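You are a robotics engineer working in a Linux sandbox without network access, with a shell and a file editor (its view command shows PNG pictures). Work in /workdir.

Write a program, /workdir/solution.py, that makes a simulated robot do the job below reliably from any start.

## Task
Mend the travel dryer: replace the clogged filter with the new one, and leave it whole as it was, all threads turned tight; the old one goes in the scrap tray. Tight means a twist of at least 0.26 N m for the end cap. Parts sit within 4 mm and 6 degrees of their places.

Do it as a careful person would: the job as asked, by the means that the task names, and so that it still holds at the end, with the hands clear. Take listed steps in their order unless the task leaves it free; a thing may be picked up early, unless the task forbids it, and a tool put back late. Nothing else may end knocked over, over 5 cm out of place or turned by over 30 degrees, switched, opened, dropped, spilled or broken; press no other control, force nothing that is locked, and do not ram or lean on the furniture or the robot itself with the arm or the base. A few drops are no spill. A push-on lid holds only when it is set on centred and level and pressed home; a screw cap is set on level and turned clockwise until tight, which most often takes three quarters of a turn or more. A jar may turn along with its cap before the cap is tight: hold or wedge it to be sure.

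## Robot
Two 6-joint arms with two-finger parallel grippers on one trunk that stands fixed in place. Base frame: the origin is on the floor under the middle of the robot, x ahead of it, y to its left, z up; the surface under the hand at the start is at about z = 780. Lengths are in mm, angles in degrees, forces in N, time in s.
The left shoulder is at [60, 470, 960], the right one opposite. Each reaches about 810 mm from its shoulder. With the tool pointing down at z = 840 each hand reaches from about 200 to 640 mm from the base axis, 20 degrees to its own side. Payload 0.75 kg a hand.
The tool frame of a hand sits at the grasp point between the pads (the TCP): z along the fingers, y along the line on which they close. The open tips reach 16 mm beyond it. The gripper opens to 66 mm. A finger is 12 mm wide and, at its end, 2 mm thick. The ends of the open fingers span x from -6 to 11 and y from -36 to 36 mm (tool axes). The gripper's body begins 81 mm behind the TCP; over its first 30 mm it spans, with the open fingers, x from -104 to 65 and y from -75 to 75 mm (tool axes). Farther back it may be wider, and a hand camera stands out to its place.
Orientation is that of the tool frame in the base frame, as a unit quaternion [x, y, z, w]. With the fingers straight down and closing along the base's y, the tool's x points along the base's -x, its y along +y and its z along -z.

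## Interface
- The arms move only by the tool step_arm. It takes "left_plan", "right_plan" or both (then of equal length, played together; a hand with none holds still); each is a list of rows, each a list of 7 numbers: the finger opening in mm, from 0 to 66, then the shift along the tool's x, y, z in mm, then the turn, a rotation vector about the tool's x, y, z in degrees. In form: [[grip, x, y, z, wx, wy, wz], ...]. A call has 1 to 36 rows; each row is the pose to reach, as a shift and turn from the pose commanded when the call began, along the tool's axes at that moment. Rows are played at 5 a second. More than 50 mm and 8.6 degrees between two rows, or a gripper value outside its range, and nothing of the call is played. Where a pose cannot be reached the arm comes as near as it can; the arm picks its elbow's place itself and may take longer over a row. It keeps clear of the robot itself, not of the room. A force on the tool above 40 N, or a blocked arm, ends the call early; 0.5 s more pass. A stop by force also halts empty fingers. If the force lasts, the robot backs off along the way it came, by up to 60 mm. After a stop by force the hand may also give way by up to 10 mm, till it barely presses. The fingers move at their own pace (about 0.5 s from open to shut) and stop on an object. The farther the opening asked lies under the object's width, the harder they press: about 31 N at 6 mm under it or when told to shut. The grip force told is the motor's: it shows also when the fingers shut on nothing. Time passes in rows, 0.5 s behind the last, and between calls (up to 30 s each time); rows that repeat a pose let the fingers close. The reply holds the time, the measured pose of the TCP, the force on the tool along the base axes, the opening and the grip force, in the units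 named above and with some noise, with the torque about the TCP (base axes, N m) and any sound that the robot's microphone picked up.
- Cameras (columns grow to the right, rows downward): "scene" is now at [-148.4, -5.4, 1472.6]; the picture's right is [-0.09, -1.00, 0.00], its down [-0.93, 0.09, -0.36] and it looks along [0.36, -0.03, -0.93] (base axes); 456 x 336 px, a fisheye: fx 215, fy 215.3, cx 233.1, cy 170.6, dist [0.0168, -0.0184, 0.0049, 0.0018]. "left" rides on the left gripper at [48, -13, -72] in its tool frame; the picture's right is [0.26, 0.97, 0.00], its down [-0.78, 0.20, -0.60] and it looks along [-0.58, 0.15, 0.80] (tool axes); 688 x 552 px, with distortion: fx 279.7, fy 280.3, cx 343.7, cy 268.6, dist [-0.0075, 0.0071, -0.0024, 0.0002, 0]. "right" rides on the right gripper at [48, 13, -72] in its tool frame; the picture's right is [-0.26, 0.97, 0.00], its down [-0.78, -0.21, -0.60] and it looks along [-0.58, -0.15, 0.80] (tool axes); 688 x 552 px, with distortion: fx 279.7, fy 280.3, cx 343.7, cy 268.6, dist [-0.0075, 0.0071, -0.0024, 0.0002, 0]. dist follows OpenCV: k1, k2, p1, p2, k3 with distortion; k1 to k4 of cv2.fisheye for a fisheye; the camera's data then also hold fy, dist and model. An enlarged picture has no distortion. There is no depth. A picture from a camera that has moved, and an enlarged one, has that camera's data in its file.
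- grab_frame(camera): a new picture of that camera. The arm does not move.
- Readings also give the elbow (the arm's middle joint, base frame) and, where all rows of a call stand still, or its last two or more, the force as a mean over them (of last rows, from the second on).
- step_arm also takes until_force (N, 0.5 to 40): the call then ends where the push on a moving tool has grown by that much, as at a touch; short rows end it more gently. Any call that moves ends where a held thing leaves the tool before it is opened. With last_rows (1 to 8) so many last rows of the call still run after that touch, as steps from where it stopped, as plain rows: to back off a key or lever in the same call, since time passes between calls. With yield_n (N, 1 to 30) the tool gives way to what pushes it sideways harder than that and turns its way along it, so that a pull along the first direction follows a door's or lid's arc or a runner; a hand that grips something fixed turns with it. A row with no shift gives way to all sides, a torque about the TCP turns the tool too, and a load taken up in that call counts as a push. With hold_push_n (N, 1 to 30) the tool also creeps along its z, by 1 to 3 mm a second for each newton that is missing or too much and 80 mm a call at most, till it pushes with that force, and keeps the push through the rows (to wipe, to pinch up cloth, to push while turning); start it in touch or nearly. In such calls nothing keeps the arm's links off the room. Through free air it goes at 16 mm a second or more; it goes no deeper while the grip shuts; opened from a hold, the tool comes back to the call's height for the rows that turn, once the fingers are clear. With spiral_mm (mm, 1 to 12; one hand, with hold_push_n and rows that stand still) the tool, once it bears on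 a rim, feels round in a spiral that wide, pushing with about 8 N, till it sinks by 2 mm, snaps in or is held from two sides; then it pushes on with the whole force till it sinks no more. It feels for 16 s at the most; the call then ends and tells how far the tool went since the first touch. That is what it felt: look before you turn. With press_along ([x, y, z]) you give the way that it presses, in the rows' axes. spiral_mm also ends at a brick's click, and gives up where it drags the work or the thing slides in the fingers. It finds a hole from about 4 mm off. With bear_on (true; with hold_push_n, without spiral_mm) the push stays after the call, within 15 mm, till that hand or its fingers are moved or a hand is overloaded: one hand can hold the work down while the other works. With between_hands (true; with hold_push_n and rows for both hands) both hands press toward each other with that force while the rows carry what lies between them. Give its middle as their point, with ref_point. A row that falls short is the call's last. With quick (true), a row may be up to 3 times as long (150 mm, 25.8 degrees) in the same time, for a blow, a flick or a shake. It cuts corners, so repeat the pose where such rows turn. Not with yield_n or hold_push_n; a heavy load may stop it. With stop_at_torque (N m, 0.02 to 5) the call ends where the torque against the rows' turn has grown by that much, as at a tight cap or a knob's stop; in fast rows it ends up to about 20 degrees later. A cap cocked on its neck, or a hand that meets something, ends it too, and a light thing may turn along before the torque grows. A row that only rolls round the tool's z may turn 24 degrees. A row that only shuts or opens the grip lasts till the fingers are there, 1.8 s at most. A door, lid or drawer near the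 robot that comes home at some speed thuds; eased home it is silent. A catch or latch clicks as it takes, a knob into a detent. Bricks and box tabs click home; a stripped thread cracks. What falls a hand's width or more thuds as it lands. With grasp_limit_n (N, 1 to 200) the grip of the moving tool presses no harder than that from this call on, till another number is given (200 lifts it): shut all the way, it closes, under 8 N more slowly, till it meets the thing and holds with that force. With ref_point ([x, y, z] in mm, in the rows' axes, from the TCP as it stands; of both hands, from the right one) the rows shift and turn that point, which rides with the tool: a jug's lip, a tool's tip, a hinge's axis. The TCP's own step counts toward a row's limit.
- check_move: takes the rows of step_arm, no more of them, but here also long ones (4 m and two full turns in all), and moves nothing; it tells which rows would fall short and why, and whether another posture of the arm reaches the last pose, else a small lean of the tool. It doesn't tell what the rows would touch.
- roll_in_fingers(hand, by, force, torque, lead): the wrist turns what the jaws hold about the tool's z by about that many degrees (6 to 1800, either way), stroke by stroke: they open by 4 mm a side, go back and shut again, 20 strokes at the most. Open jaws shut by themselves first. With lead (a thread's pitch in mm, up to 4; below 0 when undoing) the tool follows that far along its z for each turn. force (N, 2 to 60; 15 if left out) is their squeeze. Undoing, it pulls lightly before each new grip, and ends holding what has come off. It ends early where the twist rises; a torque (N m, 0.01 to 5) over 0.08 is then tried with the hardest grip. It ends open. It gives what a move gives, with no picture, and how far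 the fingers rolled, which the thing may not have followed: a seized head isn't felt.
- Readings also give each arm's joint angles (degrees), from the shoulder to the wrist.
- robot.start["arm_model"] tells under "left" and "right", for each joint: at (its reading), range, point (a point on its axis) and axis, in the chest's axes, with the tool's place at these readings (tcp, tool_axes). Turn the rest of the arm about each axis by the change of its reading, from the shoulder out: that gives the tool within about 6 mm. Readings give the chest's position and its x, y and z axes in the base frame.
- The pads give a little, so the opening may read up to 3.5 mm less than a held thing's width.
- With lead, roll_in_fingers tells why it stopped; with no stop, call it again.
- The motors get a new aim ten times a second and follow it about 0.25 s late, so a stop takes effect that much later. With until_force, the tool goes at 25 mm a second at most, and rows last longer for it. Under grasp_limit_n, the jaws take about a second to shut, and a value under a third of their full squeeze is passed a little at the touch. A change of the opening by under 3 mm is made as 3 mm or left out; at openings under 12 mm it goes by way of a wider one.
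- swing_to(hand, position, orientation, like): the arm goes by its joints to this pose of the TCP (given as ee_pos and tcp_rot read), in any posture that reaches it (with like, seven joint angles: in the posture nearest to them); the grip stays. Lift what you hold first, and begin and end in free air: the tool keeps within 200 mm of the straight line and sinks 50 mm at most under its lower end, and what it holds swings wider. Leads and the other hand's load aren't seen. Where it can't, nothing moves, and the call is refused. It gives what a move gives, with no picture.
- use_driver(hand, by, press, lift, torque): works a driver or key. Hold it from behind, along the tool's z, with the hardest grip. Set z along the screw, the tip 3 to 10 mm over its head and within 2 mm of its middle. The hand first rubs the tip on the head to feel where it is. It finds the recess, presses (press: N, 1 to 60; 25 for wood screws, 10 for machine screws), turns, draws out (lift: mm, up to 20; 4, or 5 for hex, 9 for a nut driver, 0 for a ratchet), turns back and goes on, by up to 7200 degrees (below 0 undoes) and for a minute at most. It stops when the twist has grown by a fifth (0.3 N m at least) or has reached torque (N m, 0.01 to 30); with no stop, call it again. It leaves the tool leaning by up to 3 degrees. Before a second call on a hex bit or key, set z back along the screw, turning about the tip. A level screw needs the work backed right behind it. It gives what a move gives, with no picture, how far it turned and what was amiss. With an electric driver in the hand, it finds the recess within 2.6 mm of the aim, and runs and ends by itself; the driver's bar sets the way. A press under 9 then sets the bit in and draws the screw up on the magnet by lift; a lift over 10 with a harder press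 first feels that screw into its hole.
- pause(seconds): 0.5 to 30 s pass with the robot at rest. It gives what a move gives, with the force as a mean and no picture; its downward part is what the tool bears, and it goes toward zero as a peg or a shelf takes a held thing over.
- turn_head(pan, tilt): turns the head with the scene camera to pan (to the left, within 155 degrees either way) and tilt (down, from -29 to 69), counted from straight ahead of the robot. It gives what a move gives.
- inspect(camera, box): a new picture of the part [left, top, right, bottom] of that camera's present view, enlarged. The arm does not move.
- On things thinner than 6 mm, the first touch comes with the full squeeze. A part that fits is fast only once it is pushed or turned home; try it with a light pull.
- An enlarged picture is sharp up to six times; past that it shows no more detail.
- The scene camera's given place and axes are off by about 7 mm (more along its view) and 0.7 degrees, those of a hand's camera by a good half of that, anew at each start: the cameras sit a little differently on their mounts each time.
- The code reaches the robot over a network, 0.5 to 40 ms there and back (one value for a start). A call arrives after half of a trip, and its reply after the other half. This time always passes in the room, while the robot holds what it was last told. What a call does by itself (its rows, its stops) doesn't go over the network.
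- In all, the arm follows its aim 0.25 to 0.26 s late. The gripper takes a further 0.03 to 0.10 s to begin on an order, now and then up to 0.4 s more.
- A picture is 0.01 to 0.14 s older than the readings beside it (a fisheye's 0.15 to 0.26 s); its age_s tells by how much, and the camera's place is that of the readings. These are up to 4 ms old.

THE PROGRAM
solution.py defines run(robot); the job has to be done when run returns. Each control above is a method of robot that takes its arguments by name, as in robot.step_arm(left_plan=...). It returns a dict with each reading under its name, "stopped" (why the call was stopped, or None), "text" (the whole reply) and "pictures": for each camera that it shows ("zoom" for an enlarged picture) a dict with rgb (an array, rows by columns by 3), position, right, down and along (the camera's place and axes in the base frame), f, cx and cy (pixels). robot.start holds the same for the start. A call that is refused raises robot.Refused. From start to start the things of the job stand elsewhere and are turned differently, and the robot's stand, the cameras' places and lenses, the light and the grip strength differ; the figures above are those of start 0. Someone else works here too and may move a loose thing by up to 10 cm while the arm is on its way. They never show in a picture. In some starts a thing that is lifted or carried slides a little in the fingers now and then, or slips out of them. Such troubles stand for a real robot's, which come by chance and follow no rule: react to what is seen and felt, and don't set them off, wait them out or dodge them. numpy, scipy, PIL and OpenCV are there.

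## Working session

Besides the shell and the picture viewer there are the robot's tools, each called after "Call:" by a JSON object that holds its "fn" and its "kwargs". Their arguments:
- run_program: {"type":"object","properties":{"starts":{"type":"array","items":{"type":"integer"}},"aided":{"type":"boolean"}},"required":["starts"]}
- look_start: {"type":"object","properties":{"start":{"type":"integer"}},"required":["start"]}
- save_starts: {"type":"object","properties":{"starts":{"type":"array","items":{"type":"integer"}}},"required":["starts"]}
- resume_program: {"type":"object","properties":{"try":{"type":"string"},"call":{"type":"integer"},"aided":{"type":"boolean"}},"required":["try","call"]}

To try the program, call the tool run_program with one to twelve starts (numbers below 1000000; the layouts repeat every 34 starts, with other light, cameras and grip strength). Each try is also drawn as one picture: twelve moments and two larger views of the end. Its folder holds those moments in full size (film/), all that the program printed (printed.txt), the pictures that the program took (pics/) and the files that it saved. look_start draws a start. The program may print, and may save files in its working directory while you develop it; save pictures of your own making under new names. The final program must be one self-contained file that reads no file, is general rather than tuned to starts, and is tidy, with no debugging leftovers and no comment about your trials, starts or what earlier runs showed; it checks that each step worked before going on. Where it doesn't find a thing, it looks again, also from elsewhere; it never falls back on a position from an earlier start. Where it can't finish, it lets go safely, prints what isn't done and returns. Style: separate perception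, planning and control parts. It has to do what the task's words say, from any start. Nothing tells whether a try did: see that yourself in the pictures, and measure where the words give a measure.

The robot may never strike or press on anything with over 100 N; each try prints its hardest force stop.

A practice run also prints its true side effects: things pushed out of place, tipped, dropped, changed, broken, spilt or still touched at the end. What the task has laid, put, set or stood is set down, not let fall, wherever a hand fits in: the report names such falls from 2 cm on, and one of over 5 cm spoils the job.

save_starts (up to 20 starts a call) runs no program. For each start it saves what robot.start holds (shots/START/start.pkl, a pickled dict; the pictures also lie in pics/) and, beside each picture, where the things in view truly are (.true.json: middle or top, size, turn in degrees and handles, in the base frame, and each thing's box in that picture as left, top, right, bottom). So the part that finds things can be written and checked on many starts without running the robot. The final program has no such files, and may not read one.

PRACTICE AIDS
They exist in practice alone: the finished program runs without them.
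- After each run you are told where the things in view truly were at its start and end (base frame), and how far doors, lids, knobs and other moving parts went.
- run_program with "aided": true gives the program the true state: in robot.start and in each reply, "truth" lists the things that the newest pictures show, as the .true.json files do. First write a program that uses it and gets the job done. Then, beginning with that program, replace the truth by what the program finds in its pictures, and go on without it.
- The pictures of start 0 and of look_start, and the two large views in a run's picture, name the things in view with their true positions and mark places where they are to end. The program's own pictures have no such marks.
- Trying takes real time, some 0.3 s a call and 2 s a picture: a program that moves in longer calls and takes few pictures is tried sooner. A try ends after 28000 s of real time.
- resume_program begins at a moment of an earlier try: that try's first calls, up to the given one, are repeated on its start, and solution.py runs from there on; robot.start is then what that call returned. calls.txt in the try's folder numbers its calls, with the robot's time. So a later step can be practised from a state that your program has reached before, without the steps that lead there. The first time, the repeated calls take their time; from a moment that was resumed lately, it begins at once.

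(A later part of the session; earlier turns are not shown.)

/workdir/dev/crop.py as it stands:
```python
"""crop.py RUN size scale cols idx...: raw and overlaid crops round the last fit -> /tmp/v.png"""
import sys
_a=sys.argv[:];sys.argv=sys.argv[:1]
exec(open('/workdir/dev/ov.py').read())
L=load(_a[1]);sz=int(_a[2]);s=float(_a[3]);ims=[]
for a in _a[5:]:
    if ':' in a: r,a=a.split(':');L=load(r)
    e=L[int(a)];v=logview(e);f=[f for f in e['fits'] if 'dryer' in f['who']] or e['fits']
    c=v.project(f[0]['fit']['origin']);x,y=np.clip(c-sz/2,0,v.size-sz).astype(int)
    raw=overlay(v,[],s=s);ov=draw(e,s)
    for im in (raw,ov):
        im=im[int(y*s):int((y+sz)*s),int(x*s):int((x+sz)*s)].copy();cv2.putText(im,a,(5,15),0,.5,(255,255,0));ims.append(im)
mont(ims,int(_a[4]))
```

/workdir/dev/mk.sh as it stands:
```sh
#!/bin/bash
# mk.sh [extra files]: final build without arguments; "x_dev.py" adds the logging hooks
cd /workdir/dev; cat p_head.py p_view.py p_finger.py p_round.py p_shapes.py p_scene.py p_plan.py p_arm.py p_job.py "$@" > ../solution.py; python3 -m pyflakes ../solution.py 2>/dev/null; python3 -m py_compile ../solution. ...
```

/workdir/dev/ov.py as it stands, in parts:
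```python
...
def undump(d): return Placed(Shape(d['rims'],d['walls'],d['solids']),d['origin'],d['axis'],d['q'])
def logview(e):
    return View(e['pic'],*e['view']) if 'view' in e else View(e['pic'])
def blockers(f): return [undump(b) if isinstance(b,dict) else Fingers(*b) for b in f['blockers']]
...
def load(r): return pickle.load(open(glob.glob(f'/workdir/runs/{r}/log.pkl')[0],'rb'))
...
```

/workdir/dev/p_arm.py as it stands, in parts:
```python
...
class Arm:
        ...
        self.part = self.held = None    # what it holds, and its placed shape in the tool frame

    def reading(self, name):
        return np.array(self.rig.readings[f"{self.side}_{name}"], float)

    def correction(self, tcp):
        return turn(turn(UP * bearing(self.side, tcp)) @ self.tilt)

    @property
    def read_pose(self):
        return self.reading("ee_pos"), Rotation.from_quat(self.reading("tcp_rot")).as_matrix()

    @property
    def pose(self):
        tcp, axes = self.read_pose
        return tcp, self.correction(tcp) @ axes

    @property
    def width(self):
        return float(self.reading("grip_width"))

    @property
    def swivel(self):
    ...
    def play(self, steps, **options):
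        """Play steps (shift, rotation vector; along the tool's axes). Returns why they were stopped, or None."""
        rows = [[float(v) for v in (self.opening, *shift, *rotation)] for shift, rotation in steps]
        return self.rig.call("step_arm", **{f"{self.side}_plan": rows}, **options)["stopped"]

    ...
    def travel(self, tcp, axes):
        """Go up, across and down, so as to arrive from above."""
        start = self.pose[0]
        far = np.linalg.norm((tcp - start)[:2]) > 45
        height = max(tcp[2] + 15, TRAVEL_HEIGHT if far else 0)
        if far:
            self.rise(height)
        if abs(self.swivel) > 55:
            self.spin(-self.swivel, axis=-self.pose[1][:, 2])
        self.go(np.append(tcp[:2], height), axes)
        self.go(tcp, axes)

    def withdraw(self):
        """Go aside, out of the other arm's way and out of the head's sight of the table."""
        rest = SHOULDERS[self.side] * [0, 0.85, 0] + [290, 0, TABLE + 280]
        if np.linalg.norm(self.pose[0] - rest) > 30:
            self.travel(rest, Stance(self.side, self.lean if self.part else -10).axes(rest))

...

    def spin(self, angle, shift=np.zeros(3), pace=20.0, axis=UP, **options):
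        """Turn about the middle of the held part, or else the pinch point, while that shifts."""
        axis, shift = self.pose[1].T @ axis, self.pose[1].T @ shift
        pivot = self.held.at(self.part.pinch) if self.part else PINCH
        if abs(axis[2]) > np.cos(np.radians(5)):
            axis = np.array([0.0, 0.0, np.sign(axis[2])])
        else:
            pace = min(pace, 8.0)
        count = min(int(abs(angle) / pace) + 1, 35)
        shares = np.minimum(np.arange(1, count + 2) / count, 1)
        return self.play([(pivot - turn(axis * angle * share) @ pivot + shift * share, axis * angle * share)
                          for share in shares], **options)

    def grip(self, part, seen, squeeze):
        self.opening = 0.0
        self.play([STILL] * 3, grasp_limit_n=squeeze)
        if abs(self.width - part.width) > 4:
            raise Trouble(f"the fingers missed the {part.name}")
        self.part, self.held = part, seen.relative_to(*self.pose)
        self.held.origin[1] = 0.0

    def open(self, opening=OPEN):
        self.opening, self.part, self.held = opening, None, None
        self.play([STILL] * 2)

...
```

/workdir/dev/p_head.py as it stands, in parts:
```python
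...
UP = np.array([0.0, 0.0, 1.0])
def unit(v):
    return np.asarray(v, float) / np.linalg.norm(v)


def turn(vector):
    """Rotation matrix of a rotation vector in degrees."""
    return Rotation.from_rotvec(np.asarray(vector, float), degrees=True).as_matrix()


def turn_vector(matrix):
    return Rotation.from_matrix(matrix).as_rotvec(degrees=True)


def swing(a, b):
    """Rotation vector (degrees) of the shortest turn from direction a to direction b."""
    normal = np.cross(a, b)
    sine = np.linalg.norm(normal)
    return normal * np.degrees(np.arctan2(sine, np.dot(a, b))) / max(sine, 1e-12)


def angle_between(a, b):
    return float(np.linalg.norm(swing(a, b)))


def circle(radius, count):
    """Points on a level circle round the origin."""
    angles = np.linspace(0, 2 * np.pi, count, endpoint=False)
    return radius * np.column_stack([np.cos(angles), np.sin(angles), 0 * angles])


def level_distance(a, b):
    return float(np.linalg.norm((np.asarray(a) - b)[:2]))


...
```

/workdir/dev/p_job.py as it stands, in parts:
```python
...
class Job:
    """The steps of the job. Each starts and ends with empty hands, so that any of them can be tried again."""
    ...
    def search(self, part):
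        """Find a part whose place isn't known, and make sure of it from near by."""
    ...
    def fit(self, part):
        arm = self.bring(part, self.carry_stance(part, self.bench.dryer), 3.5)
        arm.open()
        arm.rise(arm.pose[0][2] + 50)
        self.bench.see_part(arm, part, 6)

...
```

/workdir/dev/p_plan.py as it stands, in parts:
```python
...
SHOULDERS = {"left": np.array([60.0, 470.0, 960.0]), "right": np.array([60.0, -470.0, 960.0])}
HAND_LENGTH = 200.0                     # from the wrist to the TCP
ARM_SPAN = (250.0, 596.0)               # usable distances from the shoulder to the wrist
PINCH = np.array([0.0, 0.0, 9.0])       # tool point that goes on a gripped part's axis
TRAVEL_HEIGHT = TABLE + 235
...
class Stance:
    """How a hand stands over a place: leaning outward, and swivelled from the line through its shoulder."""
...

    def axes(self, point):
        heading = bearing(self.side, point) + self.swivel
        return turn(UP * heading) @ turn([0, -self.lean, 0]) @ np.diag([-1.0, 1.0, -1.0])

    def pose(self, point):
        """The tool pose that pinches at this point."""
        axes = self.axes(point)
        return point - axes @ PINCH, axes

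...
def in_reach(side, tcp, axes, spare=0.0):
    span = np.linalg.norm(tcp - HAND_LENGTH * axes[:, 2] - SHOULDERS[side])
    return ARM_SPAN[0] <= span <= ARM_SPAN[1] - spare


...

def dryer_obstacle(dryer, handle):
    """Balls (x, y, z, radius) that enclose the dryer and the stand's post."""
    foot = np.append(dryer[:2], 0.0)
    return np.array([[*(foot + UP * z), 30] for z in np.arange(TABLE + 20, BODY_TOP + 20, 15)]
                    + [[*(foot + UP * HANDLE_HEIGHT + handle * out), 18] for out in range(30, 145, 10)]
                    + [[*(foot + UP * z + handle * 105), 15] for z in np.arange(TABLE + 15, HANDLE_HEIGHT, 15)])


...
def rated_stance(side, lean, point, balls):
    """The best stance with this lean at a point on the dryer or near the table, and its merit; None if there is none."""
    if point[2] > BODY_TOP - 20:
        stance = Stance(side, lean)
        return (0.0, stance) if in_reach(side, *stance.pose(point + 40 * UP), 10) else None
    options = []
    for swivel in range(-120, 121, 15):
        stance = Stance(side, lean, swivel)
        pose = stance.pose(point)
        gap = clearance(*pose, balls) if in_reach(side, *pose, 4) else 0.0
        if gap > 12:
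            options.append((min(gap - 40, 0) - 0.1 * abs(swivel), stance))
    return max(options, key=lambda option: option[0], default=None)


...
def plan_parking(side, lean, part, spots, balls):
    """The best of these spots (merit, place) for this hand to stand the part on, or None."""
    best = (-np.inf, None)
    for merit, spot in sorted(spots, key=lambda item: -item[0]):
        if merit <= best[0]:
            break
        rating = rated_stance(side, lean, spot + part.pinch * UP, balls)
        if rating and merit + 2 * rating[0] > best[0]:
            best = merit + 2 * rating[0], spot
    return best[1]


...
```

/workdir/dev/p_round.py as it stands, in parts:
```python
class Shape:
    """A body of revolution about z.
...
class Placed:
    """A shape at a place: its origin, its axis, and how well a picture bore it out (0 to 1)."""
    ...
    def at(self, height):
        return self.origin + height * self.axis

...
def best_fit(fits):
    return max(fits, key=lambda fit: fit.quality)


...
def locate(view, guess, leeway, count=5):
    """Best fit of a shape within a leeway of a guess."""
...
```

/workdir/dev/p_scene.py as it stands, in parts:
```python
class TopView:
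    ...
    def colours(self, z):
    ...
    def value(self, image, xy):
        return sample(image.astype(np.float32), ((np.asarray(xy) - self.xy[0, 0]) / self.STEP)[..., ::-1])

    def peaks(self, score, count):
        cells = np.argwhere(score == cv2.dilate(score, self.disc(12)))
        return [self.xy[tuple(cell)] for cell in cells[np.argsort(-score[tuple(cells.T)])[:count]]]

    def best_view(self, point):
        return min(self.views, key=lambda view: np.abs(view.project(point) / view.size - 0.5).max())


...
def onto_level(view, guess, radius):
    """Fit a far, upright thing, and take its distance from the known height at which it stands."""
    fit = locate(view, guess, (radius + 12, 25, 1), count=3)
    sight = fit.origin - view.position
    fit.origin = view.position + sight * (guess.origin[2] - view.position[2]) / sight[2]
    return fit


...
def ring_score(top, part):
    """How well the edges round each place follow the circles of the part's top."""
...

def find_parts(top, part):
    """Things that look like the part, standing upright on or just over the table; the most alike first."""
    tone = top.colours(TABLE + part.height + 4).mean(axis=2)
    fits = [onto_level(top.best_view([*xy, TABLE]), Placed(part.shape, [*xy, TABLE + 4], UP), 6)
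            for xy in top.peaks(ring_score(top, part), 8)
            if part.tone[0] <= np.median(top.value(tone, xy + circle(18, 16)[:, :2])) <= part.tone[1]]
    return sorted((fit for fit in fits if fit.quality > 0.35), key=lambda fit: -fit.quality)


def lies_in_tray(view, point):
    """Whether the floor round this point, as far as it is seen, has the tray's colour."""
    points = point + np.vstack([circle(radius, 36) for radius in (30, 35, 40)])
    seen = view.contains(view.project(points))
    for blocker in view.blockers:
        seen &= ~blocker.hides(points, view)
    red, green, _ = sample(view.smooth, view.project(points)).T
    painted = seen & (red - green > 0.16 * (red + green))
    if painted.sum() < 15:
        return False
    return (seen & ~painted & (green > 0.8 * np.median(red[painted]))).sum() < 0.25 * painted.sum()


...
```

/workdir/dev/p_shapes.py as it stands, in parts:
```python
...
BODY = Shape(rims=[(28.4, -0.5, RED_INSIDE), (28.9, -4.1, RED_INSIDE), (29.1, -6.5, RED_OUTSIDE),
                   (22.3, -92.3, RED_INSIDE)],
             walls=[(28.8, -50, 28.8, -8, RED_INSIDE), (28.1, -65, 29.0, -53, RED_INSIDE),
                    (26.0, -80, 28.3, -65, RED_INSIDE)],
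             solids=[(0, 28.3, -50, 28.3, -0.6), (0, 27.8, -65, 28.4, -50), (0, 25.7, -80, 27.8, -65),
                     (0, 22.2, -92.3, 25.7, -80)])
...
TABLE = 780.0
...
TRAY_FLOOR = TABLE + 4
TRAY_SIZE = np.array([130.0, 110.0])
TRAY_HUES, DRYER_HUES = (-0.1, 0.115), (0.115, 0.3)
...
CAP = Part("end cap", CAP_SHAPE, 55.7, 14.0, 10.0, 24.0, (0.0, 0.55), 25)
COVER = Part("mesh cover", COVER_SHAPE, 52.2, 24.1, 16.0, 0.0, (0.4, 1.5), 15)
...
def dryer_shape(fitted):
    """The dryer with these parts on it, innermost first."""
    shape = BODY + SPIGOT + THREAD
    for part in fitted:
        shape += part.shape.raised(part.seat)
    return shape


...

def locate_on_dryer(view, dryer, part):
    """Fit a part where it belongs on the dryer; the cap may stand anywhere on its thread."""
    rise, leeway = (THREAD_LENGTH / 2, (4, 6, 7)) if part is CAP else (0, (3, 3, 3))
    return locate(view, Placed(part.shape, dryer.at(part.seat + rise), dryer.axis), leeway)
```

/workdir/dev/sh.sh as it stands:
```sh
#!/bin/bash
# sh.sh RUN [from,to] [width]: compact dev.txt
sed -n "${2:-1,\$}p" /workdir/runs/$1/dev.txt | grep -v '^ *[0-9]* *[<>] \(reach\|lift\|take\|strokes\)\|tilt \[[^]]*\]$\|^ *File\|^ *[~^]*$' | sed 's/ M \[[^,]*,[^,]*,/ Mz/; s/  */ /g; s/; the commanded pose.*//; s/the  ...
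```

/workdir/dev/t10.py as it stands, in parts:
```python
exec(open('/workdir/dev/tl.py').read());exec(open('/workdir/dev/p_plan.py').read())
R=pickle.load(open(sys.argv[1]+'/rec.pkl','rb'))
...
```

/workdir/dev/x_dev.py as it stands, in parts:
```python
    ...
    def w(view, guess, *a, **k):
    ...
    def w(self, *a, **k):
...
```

```bash
cd /workdir; python3 dev/sum.py '028_*' | grep -v "! .*held thing"| cut -c1-200; dev/sh.sh 028_start24 1,200 150 | sed -n '/RAISED/q;p' | tail -32
```

```text
028_start16 l0/155 l0/155 on: (0.4,-0.) (1.5,-0.4) (0.,29.3) Mz 0.42 F9@ 24 q: size0.57 on0.62 drye0.43 cap0.63 held0.62 part0.59 off? T tt 1
028_start17 l0/155 l0/155 l12/60 on: (0.6,-0.) (1.7,-0.5) (0.2,29.2) Mz 0.56 F8@151 q: size0.57 on0.64 drye0.44 cap0.66 held0.62 part0.61 sear0.72 off? T tt 1
      160 ! right hand out of reach, approached as far as the arm can: row 1 (row 1: the arm can't take that pose from this posture; sho
      235 RAISED lift Trouble('the left arm was stopped: stopped in row 3 (left hand): the held thing left the tool') cap[281,349,788]/-63/0 cov[384,393,792]/-53/0 old[297,-193,795]/-112/0 new[319,61,
      319 RAISED bring Trouble('the left arm was stopped: stopped in row 7 (left hand): the held thing left the tool') cap[274,350,788]/-57/0 cov[319,60,932]/-98/0 old[297,-193,795]/-112/0 new[319,61,
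028_start18 l0/155 l0/155 on: (0.5,-0.1) (0.6,-0.4) (0.,29.4) Mz 0.47 F9@285 q: size0.57 on0.62 drye0.42 cap0.67 held0.69 part0.69 off? T tt 1
028_start19 l12/60 l12/60 on: (0.3,0.4) (1.,-0.6) (0.1,29.4) Mz 0.44 F10@ 83 q: size0.60 on0.65 drye0.44 cap0.65 held0.65 part0.69 off? FT tt 1
      394 ! left hand out of reach, approached as far as the arm can: row 1 (row 1: the arm can't take that pose from this posture; shor
028_start20 r0/155 r0/155 on: (0.4,0.2) (1.4,-0.4) (0.3,31.6) Mz 0.5 F11@ 33 q: size0.48 on0.60 drye0.30 cap0.62 held0.59 part0.53 off? T tt 1
028_start21 r0/155 r0/155 on: (0.5,0.2) (1.3,-0.5) (0.2,30.) Mz 0.47 F10@ 44 q: size0.52 on0.63 drye0.35 cap0.68 held0.63 part0.54 off? T tt 1
028_start22 r0/155 r0/155 on: (1.,0.) (1.4,-0.3) (0.1,29.5) Mz 0.41 F9@ 41 q: size0.59 on0.65 drye0.43 cap0.72 held0.61 part0.66 off? T tt 1
028_start23 l0/155 l0/155 l0/155 l0/155 on: (0.9,-0.1) (1.6,-0.7) (0.1,29.6) Mz 0.42 F10@363 q: size0.57 on0.66 drye0.42 cap0.68 held0.68 part0.70 sear0.74 off? T tt 1
      285 RAISED bring Trouble('the left arm was stopped: stopped in row 7 (left hand): the held thing left the tool') cap[287,312,788]/-101/0 cov[354,31,932]/-111/0 old[291,-250,795]/-129/0 new[353,3
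      320 RAISED bring Trouble('the left arm was stopped: stopped in row 8 (left hand): the held thing left the tool') cap[308,306,788]/-94/0 cov[354,31,932]/-111/0 old[291,-250,795]/-129/0 new[353,31
028_start24 l12/60 l12/60 l12/60 on: Mz F12@ 72 q: size0.36 on0.32 drye0.60 cap0.29 off?  tt 0
       82 RAISED unscrew Trouble("the end cap isn't seen on its thread") cap[462,69,957]/177/17 cov[456,79,932]/178/0 new[422,268,799]/-86/0 dry[406,46,872]/-148/0
       94 RAISED unscrew Trouble("the dryer isn't where it was") cap[462,69,957]/177/17 cov[456,79,932]/178/0 new[422,268,799]/-86/0 dry[406,46,872]/-148/0
      105 RAISED unscrew Trouble("the end cap isn't on the dryer") cap[462,69,957]/177/17 cov[456,79,932]/178/0 new[422,268,799]/-86/0 dry[406,46,872]/-148/0
      116 RAISED take Trouble("the dryer isn't where it was") cap[462,69,957]/177/17 cov[456,79,932]/178/0 new[422,268,799]/-86/0 dry[406,46,872]/-148/0
 45 spin -120.2 l t71 [456.3 77.3 973.7] F [-6.0, 4.5, -1.0] Mz 0.0] w 65.8 0.0 sw-60 
 46 #11 see_cap q0.73 [455.8 76.6 953.3] d [-0.3 -0. 0.8] tilt [-0.2 -0.2] tool [ 3.3 -1.6 20.1] [ 3.5 11.3]
 47 grip 40.0 l t72 [456.4 77.1 973.7] F [-3.4, 3.3, -0.5] Mz -0.03] w 55.8 32.2 sw-60 cap[458,78,954]/-145/0 cov[4
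 48 spin 120.4 9.0 l t76 [455.4 75.8 969.5] F [-6.5, 6.2, -5.4] Mz -0.02] w 55.8 31.7 sw60 
 50 spin -120.0 l t81 [458.2 78. 974. ] F [-5.2, 4.2, -0.8] Mz 0.0] w 65.9 0.1 sw-60 
 51 #12 see_cap q0.75 [456.2 76.9 954.3] d [0.4 0.3 1.1] tilt [-0.3 -0.2] tool [ 2.4 -3.2 19.4] [ 4.2 11.3]
 52 grip 40.0 l t83 [458.4 77.4 974.2] F [0.7, -0.6, 4.4] Mz -0.07] w 55.7 31.9 sw-60 cap[460,77,955]/-25/1 cov[46
 53 spin 119.8 9.0 l t86 [457.6 74.9 969.6] F [-8.0, 6.8, -1.4] Mz -0.04] w 55.7 32.3 sw59 
 55 spin -119.9 l t91 [459.1 78. 974.5] F [-5.6, 3.9, -2.2] Mz 0.05] w 65.8 0.1 sw-60 
 56 #13 see_cap q0.75 [455.9 76.9 954.4] d [-0.3 -0. 0.1] tilt [-0.2 -0.2] tool [ 1.8 -4.6 19.8] [ 5. 10.6]
 57 spin 30.0 l t93 [459.1 78.2 960.5] F [6.2, -5.3, 0.9] Mz 0.0] w 65.8 0.1 sw-30 
 58 spin -30.0 l t95 [457. 79. 973.7] F [-6.2, 4.2, -1.9] Mz 0.04] w 65.8 0.0 sw-60 
 59 grip 40.0 l t96 [457.3 78.9 973.9] F [-4.2, 3.7, 0.3] Mz 0.01] w 56.2 32.2 sw-60 cap[459,77,955]/95/1 cov[459
 60 spin 120.4 9.0 l t100 [456.1 74.2 969.3] F [-6.7, 7.9, -0.1] Mz -0.05] w 56.0 31.7 sw60 
 62 spin -120.5 l t105 [457.4 76.6 974.5] F [-5.2, 3.7, -2.0] Mz 0.04] w 65.9 0.0 sw-60 
 63 #14 see_cap q0.72 [455.5 76.6 955. ] d [-0.4 -0.3 0.6] tilt [-0.3 -0.2] tool [ 3. -4. 18.9] [ 6.1 10.3]
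 64 grip 40.0 l t107 [457.7 76.3 974.6] F [-1.7, 1.3, 2.1] Mz 0.02] w 56.3 32.0 sw-60 cap[460,76,956]/-144/1 cov[4
 65 spin 120.2 9.0 l t111 [461. 75.8 969.8] F [-6.8, 8.6, -0.1] Mz -0.06] w 56.3 31.7 sw59 
 67 spin -120.1 l t116 [458.9 76.7 971.3] F [-4.5, 3.5, -2.1] Mz 0.03] w 65.9 0.1 sw-60 
 68 #15 see_cap q0.75 [455.9 76.2 955.6] d [ 0.4 -0.4 0.6] tilt [0. 0.] tool [ 1.5 -4.7 15.2] [ 7.2 10.4]
 69 spin 30.0 l t117 [459.4 78.5 964.6] F [5.4, -4.8, -0.1] Mz -0.02] w 65.9 0.0 sw-30 
 70 spin -30.0 l t119 [456.9 79.7 975.5] F [-3.7, 3.0, -2.3] Mz 0.02] w 65.9 0.0 sw-60 
 71 grip 40.0 l t120 [456.8 79.6 975.6] F [-4.0, 1.7, 0.4] Mz -0.03] w 56.3 31.7 sw-60 cap[459,78,957]/-22/1 cov[46
 72 spin 120.2 9.0 l t124 [456.3 72.1 974.2] F [-7.3, 7.8, -6.3] Mz -0.06] w 56.0 31.0 sw60 
 74 spin -120.5 l t129 [457.4 74.8 975.7] F [-2.4, 2.2, 0.7] Mz 0.0] w 65.9 0.0 sw-60 
 75 #16 see_cap q0.75 [455.8 76.7 956.1] d [-0.1 0.5 0.5] tilt [-0.3 -0.2] tool [ 4.8 -4.4 18.6] [ 6.8 10. ]
 76 spin 30.0 l t131 [458. 77.8 967.1] F [3.4, -3.3, -0.8] Mz 0.02] w 65.9 0.0 sw-30 
 77 spin -30.0 l t133 [456.2 80. 975.2] F [-4.3, 3.3, -1.6] Mz 0.03] w 65.9 0.1 sw-60 
 78 grip 40.0 l t134 [456.1 79.8 975.4] F [-4.2, 3.9, 0.8] Mz 0.06] w 56.3 32.1 sw-60 cap[459,78,957]/101/1 cov[46
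 79 spin 120.4 9.0 l t138 [456.8 73.3 979.3] F [-1.2, 1.5, -0.3] Mz -0.01] w 56.2 31.7 sw61 
 81 spin -120.4 l t143 [455.8 75.8 976.2] F [-4.3, 3.1, -1.0] Mz 0.03] w 65.9 0.1 sw-60 
 82 #17 see_cap q0.29 [459.8 68.7 961.4] d [ 4.1 -8. 5.3] tilt [1. 0.7] tool [-3.2 4.1 16. ] [ 7.1 10.3]
```

```bash
cd /workdir
for d in runs/02[678]_start*; do a=$(grep "< bring" $d/dev.txt | tail -1 | grep -o "cap\[[^ ]*"); b=$(grep "< screw_on" $d/dev.txt | tail -1 | grep -o "cap\[[^ ]*"); c=$(grep "< bring" $d/dev.txt | tail -1 | grep -o "dry\[[^ ]*"|cut -d/ -f2); e=$(grep "< screw_on" $d/dev.txt | tail -1 | grep -o "dry\[[^ ]*"|cut -d/ -f2); [ -n "$b" ] && echo -n "${d##*start}:$(( ($(echo $a|cut -d/ -f2)-$(echo $b|cut -d/ -f2)-c+e+540)%360-180 )) "; done; echo; for s in 027_start11 028_start20 028_start21; do grep -H "q0.[34]" runs/$s/dev.txt | awk '{printf "%s %s %s; ", $3,$4,$5}'; echo; done
```

```text
0:2 5:5 6:4 7:3 10:4 11:3 12:2 13:4 14:6 15:3 8:3 9:3 16:4 17:4 18:4 19:3 20:6 21:3 22:3 23:3 
#7 sizeup_dryer q0.49; #8 see_dryer q0.46; #13 see_dryer q0.48; #18 see_dryer q0.48; see_part q0.47 [; see_dryer q0.49 [341.9; see_dryer q0.48 [341.4; see_dryer q0.49 [341.8; see_dryer q0.47 [343.3; see_dryer q0.45 [342.8; see_dryer q0.38 [342.8; 
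#7 see_dryer q0.49; #12 see_dryer q0.42; #16 sizeup_dryer q0.48; #17 see_dryer q0.47; see_dryer q0.48 [351.5; see_dryer q0.44 [352.1; see_dryer q0.40 [350.5; see_dryer q0.30 [350.5; see_dryer q0.32 [350.8; 
#8 see_dryer q0.48; #13 see_dryer q0.43; see_dryer q0.36 [333.8; see_dryer q0.35 [333.4; see_dryer q0.39 [333.2; 
```

```bash
cd /workdir && grep "q0.3\|q0.4[0-2]" runs/028_start20/dev.txt | cut -c1-130; grep "see_part q0.47" runs/027_start11/dev.txt | cut -c1-130; grep calib runs/028_start20/dev.txt runs/027_start11/dev.txt runs/028_start21/dev.txt | cut -c1-80; a=$(grep "see_dryer q0.30" runs/028_start20/dev.txt | grep -o "#[0-9]*" | tr -d '#'); b=$(grep "see_part q0.47" runs/027_start11/dev.txt | grep -o "#[0-9]*" | tr -d '#'); python3 dev/crop.py 028_start20 330 1.15 4 $a 16 027_start11:$b 7
```

```text
 59    #12 see_dryer q0.42 [352.2 -14.8 925.8] d [ 0.2  0.7 -1.6] tilt [-0.1  0.5] tool [ 1.8  0.3 51.6] [ 0.4 -0.3]
279    #46 see_dryer q0.40 [350.5 -17.5 921.5] d [-0.2  0.2  0. ] tilt [-0.  -0.2] tool [  0.8  -1.9 104. ] [0.3 0.8]
282    #47 see_dryer q0.30 [350.5 -17.  921.7] d [0.1 0.4 0.3] tilt [-0.2 -0. ] tool [-1.9 -0.8 66.1] [ 0.4 -0.4]
288    #48 see_dryer q0.32 [350.8 -15.7 921.5] d [0.3 1.3 0.1] tilt [-0.1 -0.1] tool [-1.1 -0.1 51.7] [0.6 1.4]
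113   #21 see_part q0.47 [ 496.  -185.   776.2] d [ 1.2 -0.5 -0.8] tilt [-0.  -0.8] tool [ 9.6 -1.3 62.4] [ 0.6 17.9]
runs/028_start20/dev.txt: 11  calib 1.00 [ 51.1  -8.  -70.4]
runs/028_start20/dev.txt: 12  calib 0.97 [ 42.6  10.5 -68. ]
runs/027_start11/dev.txt: 11  calib 1.00 [ 48.8 -14.  -74.3]
runs/027_start11/dev.txt: 12  calib 0.97 [ 50.4  16.7 -74.5]
runs/028_start21/dev.txt: 12  calib 1.00 [ 47.9 -13.1 -67.1]
runs/028_start21/dev.txt: 13  calib 0.99 [ 53.2  15.7 -77. ]
```

View /tmp/v.png

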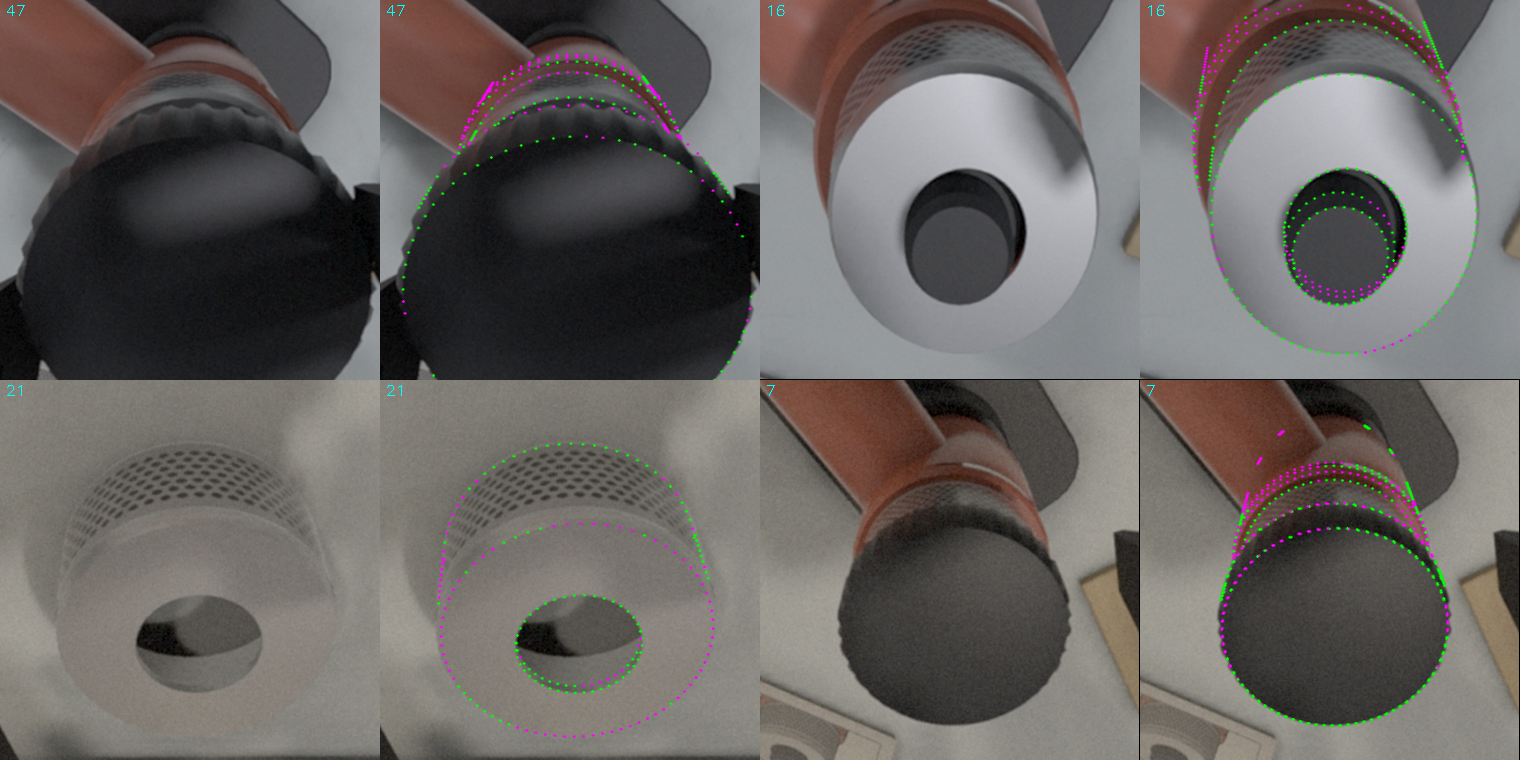

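```bash
cd /workdir && grep -h -B3 -A3 "out of reach" runs/028_start17/dev.txt runs/028_start19/dev.txt | sed 's/ M \[[^,]*,[^,]*,/ Mz/; s/  */ /g' | cut -c1-190; cat > dev/y9.py <<'EOF'

def _run(robot):
    job = Job(robot)
    for a in job.arms.values(): a.withdraw()
    first = True
    for side, ys in (("right", (100, 0, -100, -200, -300, -400)), ("left", (0, 200, 400))):
        arm = job.arms[side]
        for y in ys:
            out = []
            for lean in (0, 20, 35):
                best = None
                for x in range(290, 180, -10):
                    tcp, axes = Stance(side, lean).pose(np.array([x, y, 790.0]))
                    if not in_reach(side, tcp, axes): best = 'far'; continue
                    p, R = arm.read_pose
                    row = [66.0, *map(float, R.T @ (tcp - p)), *map(float, turn_vector(R.T @ axes))]
                    up = [66.0, *map(float, R.T @ (tcp + 150 * UP - p)), *row[4:]]
                    r = robot.check_move(**{side + '_plan': [up, row]})
                    if 'body' in r['text']:
                        if first: print(r['text'][:400], list(r)); first = False
                        break
                    best = x
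                out.append(best)
            print(side, y, out)
EOF
dev/mk.sh x_dev.py y9.py
```

```text
156 #25 see_held q0.98 [ 303.3 -198.9 827.6] d [-0.3 -0.4 -3.1] tilt [-3.8 3.2] tool [ 2.8 -0. 22.9] [ 0. 25.]
158 ! stopped in row 7 (right hand): the force on the tool changed by as much as was asked; the commanded pose now lies on the row's line, as far along as the tool got
158 touch_down 50.0 4.0 r t220 [ 295.9 -203. 811.6] F [1.6, 1.7, 0.0] Mz -0.05] w 43.4 16.3 sw1 
160 ! right hand out of reach, approached as far as the arm can: row 1 (row 1: the arm can't take that pose from this posture; short by 22.0 mm and 0.0 degrees)
163 #26 see_part q0.90 [ 296.1 -189.4 790.6] d [-4.6 8.3 0.9] tilt [-0.8 -0.6] tool [15. 9. 69.4] [ 0.5 24.5]
163 < set_down cap[281,349,788]/-63/0 cov[393,387,792]/-51/0 old[297,-193,795]/-112/0 new[337,229,799]/-62/0 dry[313,0,872]/-96/0
163 > fit new filter
--
392 spin -1.5 l t529 [423.7 53.3 961.7] F [2.6, -3.3, -0.1] Mz 0.29] w 55.7 25.5 sw9 
393 spin -1.5 l t530 [424.1 53.5 961.7] F [4.1, -4.7, -0.8] Mz 0.44] w 55.7 26.0 sw8 
393 < tighten True 
394 ! left hand out of reach, approached as far as the arm can: row 1 (row 1: the arm can't take that pose from this posture; short by 0.0 mm and 3.0 degrees)
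398 #67 sizeup_dryer q0.64 [426.4 51.3 919.6] d [ 0.7 0.6 -0.4] tilt [ 0. -0.1] tool [ 5.2 2.3 98.7] [-0.2 11.3]
398 tilt [-0.1 -1.1 0. ]
398 #67 see_on q0.73 [426.3 51.4 943.8] d [-0.1 0.1 24.2] tilt [0.1 0.1] tool [ 0.5 2.3 75. ] [-0.2 11.5]
```

Call:
{"fn": "run_program", "kwargs": {"starts": [13], "aided": true}}

```text
start 13: the program ran to its end; ended at 11 s after 117 calls; force stops 0; side effects: none; picture: runs/029_start13/film.png
truly, at the start (base frame, mm): dryer stand middle [362.0, -13.0, 838.0], turned -81.0 degrees; cordless travel dryer middle [365.0, -33.0, 872.0], turned -81.0 degrees; new filter middle [323.0, 192.0, 799.0], turned -93.0 degrees; mesh cover middle [356.0, 26.0, 932.0], turned -81.0 degrees; end cap middle [356.0, 26.0, 952.0], turned -81.0 degrees; scrap tray top [311.0, -232.0, 784.0], turned -120.0 degrees; filter board middle [323.0, 192.0, 784.0], turned -93.0 degrees; scrap tray middle [311.0, -232.0, 793.0], turned -120.0 degrees; dryer leaflet middle [619.0, -33.0, 913.0], turned -69.0 degrees
truly, at the end (base frame, mm): dryer stand middle [362.0, -13.0, 838.0], turned -81.0 degrees; cordless travel dryer middle [365.0, -33.0, 872.0], turned -81.0 degrees; new filter middle [323.0, 192.0, 799.0], turned -93.0 degrees; mesh cover middle [356.0, 26.0, 932.0], turned -81.0 degrees; end cap middle [356.0, 26.0, 952.0], turned -81.0 degrees; scrap tray top [311.0, -232.0, 784.0], turned -120.0 degrees; scrap tray middle [311.0, -232.0, 793.0], turned -120.0 degrees; filter board middle [323.0, 192.0, 784.0], turned -93.0 degrees; tail comb middle [245.0, -620.0, 759.0], turned -82.0 degrees; hairbrush middle [563.0, 436.0, 796.0], turned 9.0 degrees; hair clump middle [635.0, 448.0, 816.0]; hairbrush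 middle [574.0, 290.0, 796.0], turned 1.0 degrees; sideboard top drawer middle [392.0, 402.0, 640.0], slid to 0.0 (shut 0.0, open 400.0); hair clump middle [646.0, 292.0, 814.0]
truly, parts that move: sideboard top drawer slides from 0 (shut) to 400 (open) mm: 0 at the start, 0 to 0 on the way, 0 at the end
right hand would fall short: row 2 (row 2: the arm would meet the robot's body; short by 4.0 mm and 0.0 degrees; no clear posture reaches the last pose from here; it does with the tool turned by [4.0, 13.0, 5.0] degrees about the base axes) ['stopped', 'text', 'right hand would fall short', 'truth', 'pictures']
right 100 [190, 250, 250]
right 0 [240, 250, 260]
right -100 [240, 250, 210]
right -200 [230, 250, 'far']
right -300 ['far', 'far', 'far']
right -400 ['far', 'far', 'far']
left 0 [230, 250, 250]
left 200 [230, 250, 'far']
left 400 ['far', 'far', 'far']
```

```bash
cd /workdir
python3 - <<'EOF'
def edit(path, *pairs):
    s=open(path).read()
    for a,b in pairs:
        assert s.count(a)==1,(path,a,s.count(a))
        s=s.replace(a,b)
    open(path,'w').write(s)
def between(path,a,b,new):
    s=open(path).read();i=s.index(a);j=s.index(b,i) if b else len(s)
    open(path,'w').write(s[:i]+new+s[j:])
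open('/workdir/dev/ed.py','w').write('''def edit(path, *pairs):
    path='/workdir/dev/'+path;s=open(path).read()
    for a,b in pairs:
        assert s.count(a)==1,(path,a,s.count(a))
        s=s.replace(a,b)
    open(path,'w').write(s)
def between(path,a,b,new):
    path='/workdir/dev/'+path;s=open(path).read();i=s.index(a);j=s.index(b,i) if b else len(s)
    open(path,'w').write(s[:i]+new+s[j:])
''')
exec(open('/workdir/dev/ed.py').read())

# planning
edit('p_plan.py',
('''ARM_SPAN = (250.0, 596.0)               # usable distances from the shoulder to the wrist
''','''ARM_LENGTH = 606.0                      # from the shoulder to the wrist, stretched
ARM_SPAN = (250.0, 596.0)               # usable distances from the shoulder to the wrist
LEAST_BEND = 20.0                       # of the wrist, which is singular when straight
BASE_FRONT = 255.0                      # near the table, the robot's base is in the way up to this x
'''),
('''    def axes(self, point):
''','''    @property
    def upright(self):
        """The vertical in the tool frame."""
        return turn([0, self.lean, 0]) @ -UP

    def axes(self, point):
'''),
('''    span = np.linalg.norm(tcp - HAND_LENGTH * axes[:, 2] - SHOULDERS[side])
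    return ARM_SPAN[0] <= span <= ARM_SPAN[1] - spare
''','''    wrist = tcp - HAND_LENGTH * axes[:, 2] - SHOULDERS[side]
    span = np.linalg.norm(wrist)
    if not ARM_SPAN[0] <= span <= ARM_SPAN[1] - spare:
        return False
    forearm = turn(unit(np.cross(UP, wrist)) * np.degrees(np.arccos(span / ARM_LENGTH))) @ wrist
    return angle_between(forearm, axes[:, 2]) > LEAST_BEND
'''),
('''def dryer_obstacle(''','''def lookout(side, point):
    """A pose high over the table from which the hand's camera has this point clear of the fingers."""
    for lean in range(0, 46, 5):
        axes = Stance(side, lean).axes(point)
        sight = axes @ [-25, 0, 230]
        tcp = point + sight * (TRAVEL_HEIGHT - point[2]) / sight[2]
        if in_reach(side, tcp, axes, 6):
            break
    return tcp, axes


def dryer_obstacle('''),
('''            options.append((min(gap - 40, 0) - 0.1 * abs(swivel), stance))
''','''            cramped = max(BASE_FRONT + 15 - point[0], 0) * lean / 10
            options.append((min(gap - 40, 0) - 0.1 * abs(swivel) - cramped, stance))
'''),
('''        rating = rated_stance(side, lean, spot + part.pinch * UP, balls)
        if rating and''','''        rating = spot[0] > BASE_FRONT + 25 and rated_stance(side, lean, spot + part.pinch * UP, balls)
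        if rating and'''))

# control
between('p_arm.py','    def spin(','    def grip(','''    def spin(self, angle, axis=-UP, shift=np.zeros(3), trim=np.zeros(3), pace=20.0, **options):
        """Turn about an axis (tool frame) through the middle of the held part, or else the pinch point.

        The shift and the trim, a small rotation vector, are in the base frame and are spread over the turn.
        """
        shift, trim = self.pose[1].T @ shift, self.pose[1].T @ trim
        pivot = self.held.at(self.part.pinch) if self.part else PINCH
        if axis[0] or trim.any():
            pace = min(pace, 7.5)
        count = min(int((abs(angle) + np.linalg.norm(trim)) / pace) + 1, 35)
        steps = []
        for share in np.minimum(np.arange(1, count + 2) / count, 1):
            rotation = axis * angle * share
            if trim.any():
                rotation = turn_vector(turn(trim * share) @ turn(rotation))
            steps.append((pivot - turn(rotation) @ pivot + shift * share, rotation))
        return self.play(steps, **options)

''')
edit('p_arm.py',("self.spin(-self.swivel, axis=-self.pose[1][:, 2])","self.spin(-self.swivel)"))

# perception
between('p_scene.py','def find_parts(','def lies_in_tray','''def find_parts(top, part, near=None):
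    """Things that look like the part, standing upright on or just over the table; the nearest and most alike first."""
    tone = top.colours(TABLE + part.height + 4).mean(axis=2)
    score = ring_score(top, part)
    places = top.peaks(score, 8)
    if near is not None:
        within = np.linalg.norm(top.xy - near[:2], axis=-1) < STRAY
        places = top.peaks(score * within, 4) + [xy for xy in places if level_distance(xy, near[:2]) > STRAY]
    fits = [onto_level(top.best_view([*xy, TABLE]), Placed(part.shape, [*xy, TABLE + 4], UP), 6) for xy in places
            if part.tone[0] <= np.median(top.value(tone, xy + circle(18, 16)[:, :2])) <= part.tone[1]]
    return sorted((fit for fit in fits if fit.quality > 0.3),
                  key=lambda fit: (near is not None and level_distance(fit.origin, near) > STRAY, -fit.quality))


''')
edit('p_shapes.py',('TRAY_SIZE = ','STRAY = 150.0       # how far from its last place a missing part is looked for first\nTRAY_SIZE = '),
('''def locate_on_dryer(''','''def locate_body(view, guess, leeway):
    """Fit the dryer by its body alone, whatever lies on it."""
    shape = Shape(BODY.rims, BODY.walls, dryer_shape([COVER, CAP]).solids)
    return locate(view, Placed(shape, guess.origin, guess.axis), leeway)


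def locate_askew(view, guess, radius):
    """Fit a part that may lean by up to 30 degrees."""
    upright = locate(view, guess, (radius, 15, 8))
    if upright.quality > 0.6:
        return upright
    return best_fit([upright] + [locate(view, Placed(guess.shape, guess.origin, UP + aside), (radius, 15, 12))
                                 for aside in circle(0.32, 7)])


def locate_on_dryer('''))
EOF
cat > dev/t13.py <<'EOF'
import sys
_a=sys.argv[:];sys.argv=sys.argv[:1]
exec(open('/workdir/dev/ov.py').read())
exec(open('/workdir/dev/p_plan.py').read())
print(Stance('left',20).upright, Stance('left',20).axes(np.array([400,100,900.])).T@UP, Stance('left',0).upright)
for r in _a[1:]:
    L=load(r);print(r)
    for i,e in enumerate(L):
        for f in e['fits']:
            if 'sizeup' not in f['who']: continue
            v=logview(e);v.blockers=blockers(f);w=undump(f['fit']);g=undump(f['guess'])
            b=locate_body(v,g,(35,12,8))
            t=time.time();c=locate_askew(v,Placed(CAP.shape,b.at(CAP.seat+6),UP),20);t=time.time()-t
            print(i,'q%.2f body %.2f'%(w.quality,b.quality),np.round(b.origin-w.origin,1),swing(UP,b.axis)[:2],'cap q%.2f'%c.quality,np.round(c.origin-b.origin,1),'%.0f'%angle_between(c.axis,b.axis),'%.1fs'%t)
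EOF
python3 dev/t13.py 028_start24 028_start20 027_start11
```

```text
[-0.34  0.   -0.94] [-0.34  0.   -0.94] [ 0.  0. -1.]
028_start24
6 q0.57 body 0.45 [ 0.4 -0.3 -2.4] [-4.22  0.22] cap q0.75 [ 0.1  2.6 26.6] 2 0.2s
22 q0.39 body 0.52 [-0.1 -0.1  0.2] [ 0.02 -0.16] cap q0.75 [ 3.3 -6.3 30.3] 17 1.3s
27 q0.40 body 0.54 [-0.   0.   0.4] [ 0.02 -0.09] cap q0.76 [ 3.2 -6.3 30.8] 17 1.4s
32 q0.36 body 0.43 [ 0.9 -0.6  0.9] [-0.1  -0.39] cap q0.77 [ 3.4 -6.3 30.3] 18 1.4s
028_start20
6 q0.50 body 0.39 [ 0.1  0.4 -2.1] [1.9  1.09] cap q0.63 [ 0.2 -1.5 26.4] 0 0.2s
16 q0.48 body 0.36 [-0.4 -0.3 -3.3] [ 2.6  -0.79] cap q0.31 [-7.2 -1.9 21.8] 4 1.3s
21 q0.52 body 0.40 [ 0.2 -0.5  0.5] [ 1.37 -0.01] cap q0.42 [-15.   -8.1  27.9] 21 1.4s
26 q0.67 body 0.63 [-0.   0.   0.2] [0.94 0.88] cap q0.30 [-11.    4.2  15.3] 25 1.4s
34 q0.51 body 0.33 [-0.3 -0.1 -4.7] [ 1.64 -0.7 ] cap q0.27 [ -4.7 -12.6  27.6] 19 1.3s
42 q0.50 body 0.39 [0.5 0.8 0.5] [-0.66  0.05] cap q0.34 [ -4.8 -12.3  29. ] 13 1.2s
54 q0.52 body 0.38 [ 0.2  0.2 -1.2] [-0.49  0.73] cap q0.72 [ 0.1 -0.  25.1] 0 0.2s
027_start11
6 q0.51 body 0.40 [-0.2 -0.2  0.8] [-2.16 -0.47] cap q0.65 [-0.1  0.8 23.7] 1 0.2s
7 q0.49 body 0.36 [-0.5 -0.3  1.4] [-0.47 -0.56] cap q0.66 [ 0.3  0.1 22.8] 0 0.1s
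17 q0.52 body 0.41 [-0.1 -0.6  1.2] [1.82 0.97] cap q0.36 [-6.  -2.  16.6] 3 1.3s
22 q0.54 body 0.41 [ 0.  -0.1  0.4] [ 0.23 -0.2 ] cap q0.35 [-10.6  -5.2  17.1] 16 1.3s
27 q0.59 body 0.38 [ 0.1 -0.4 -2.2] [-4.29  0.72] cap q0.29 [-11.4  10.3  17.6] 30 1.4s
35 q0.52 body 0.39 [ 0.2  0.1 -0.7] [0.96 0.3 ] cap q0.25 [ -8.5 -13.1  24.5] 17 1.3s
43 q0.56 body 0.41 [-0.3 -0.1  1.3] [-1.37 -0.88] cap q0.37 [-11.2  -4.6  27.1] 13 1.3s
54 q0.54 body 0.36 [-0.2 -0.1  1.1] [-0.21 -0.45] cap q0.76 [ 0.3  0.3 22.6] 0 0.2s
```

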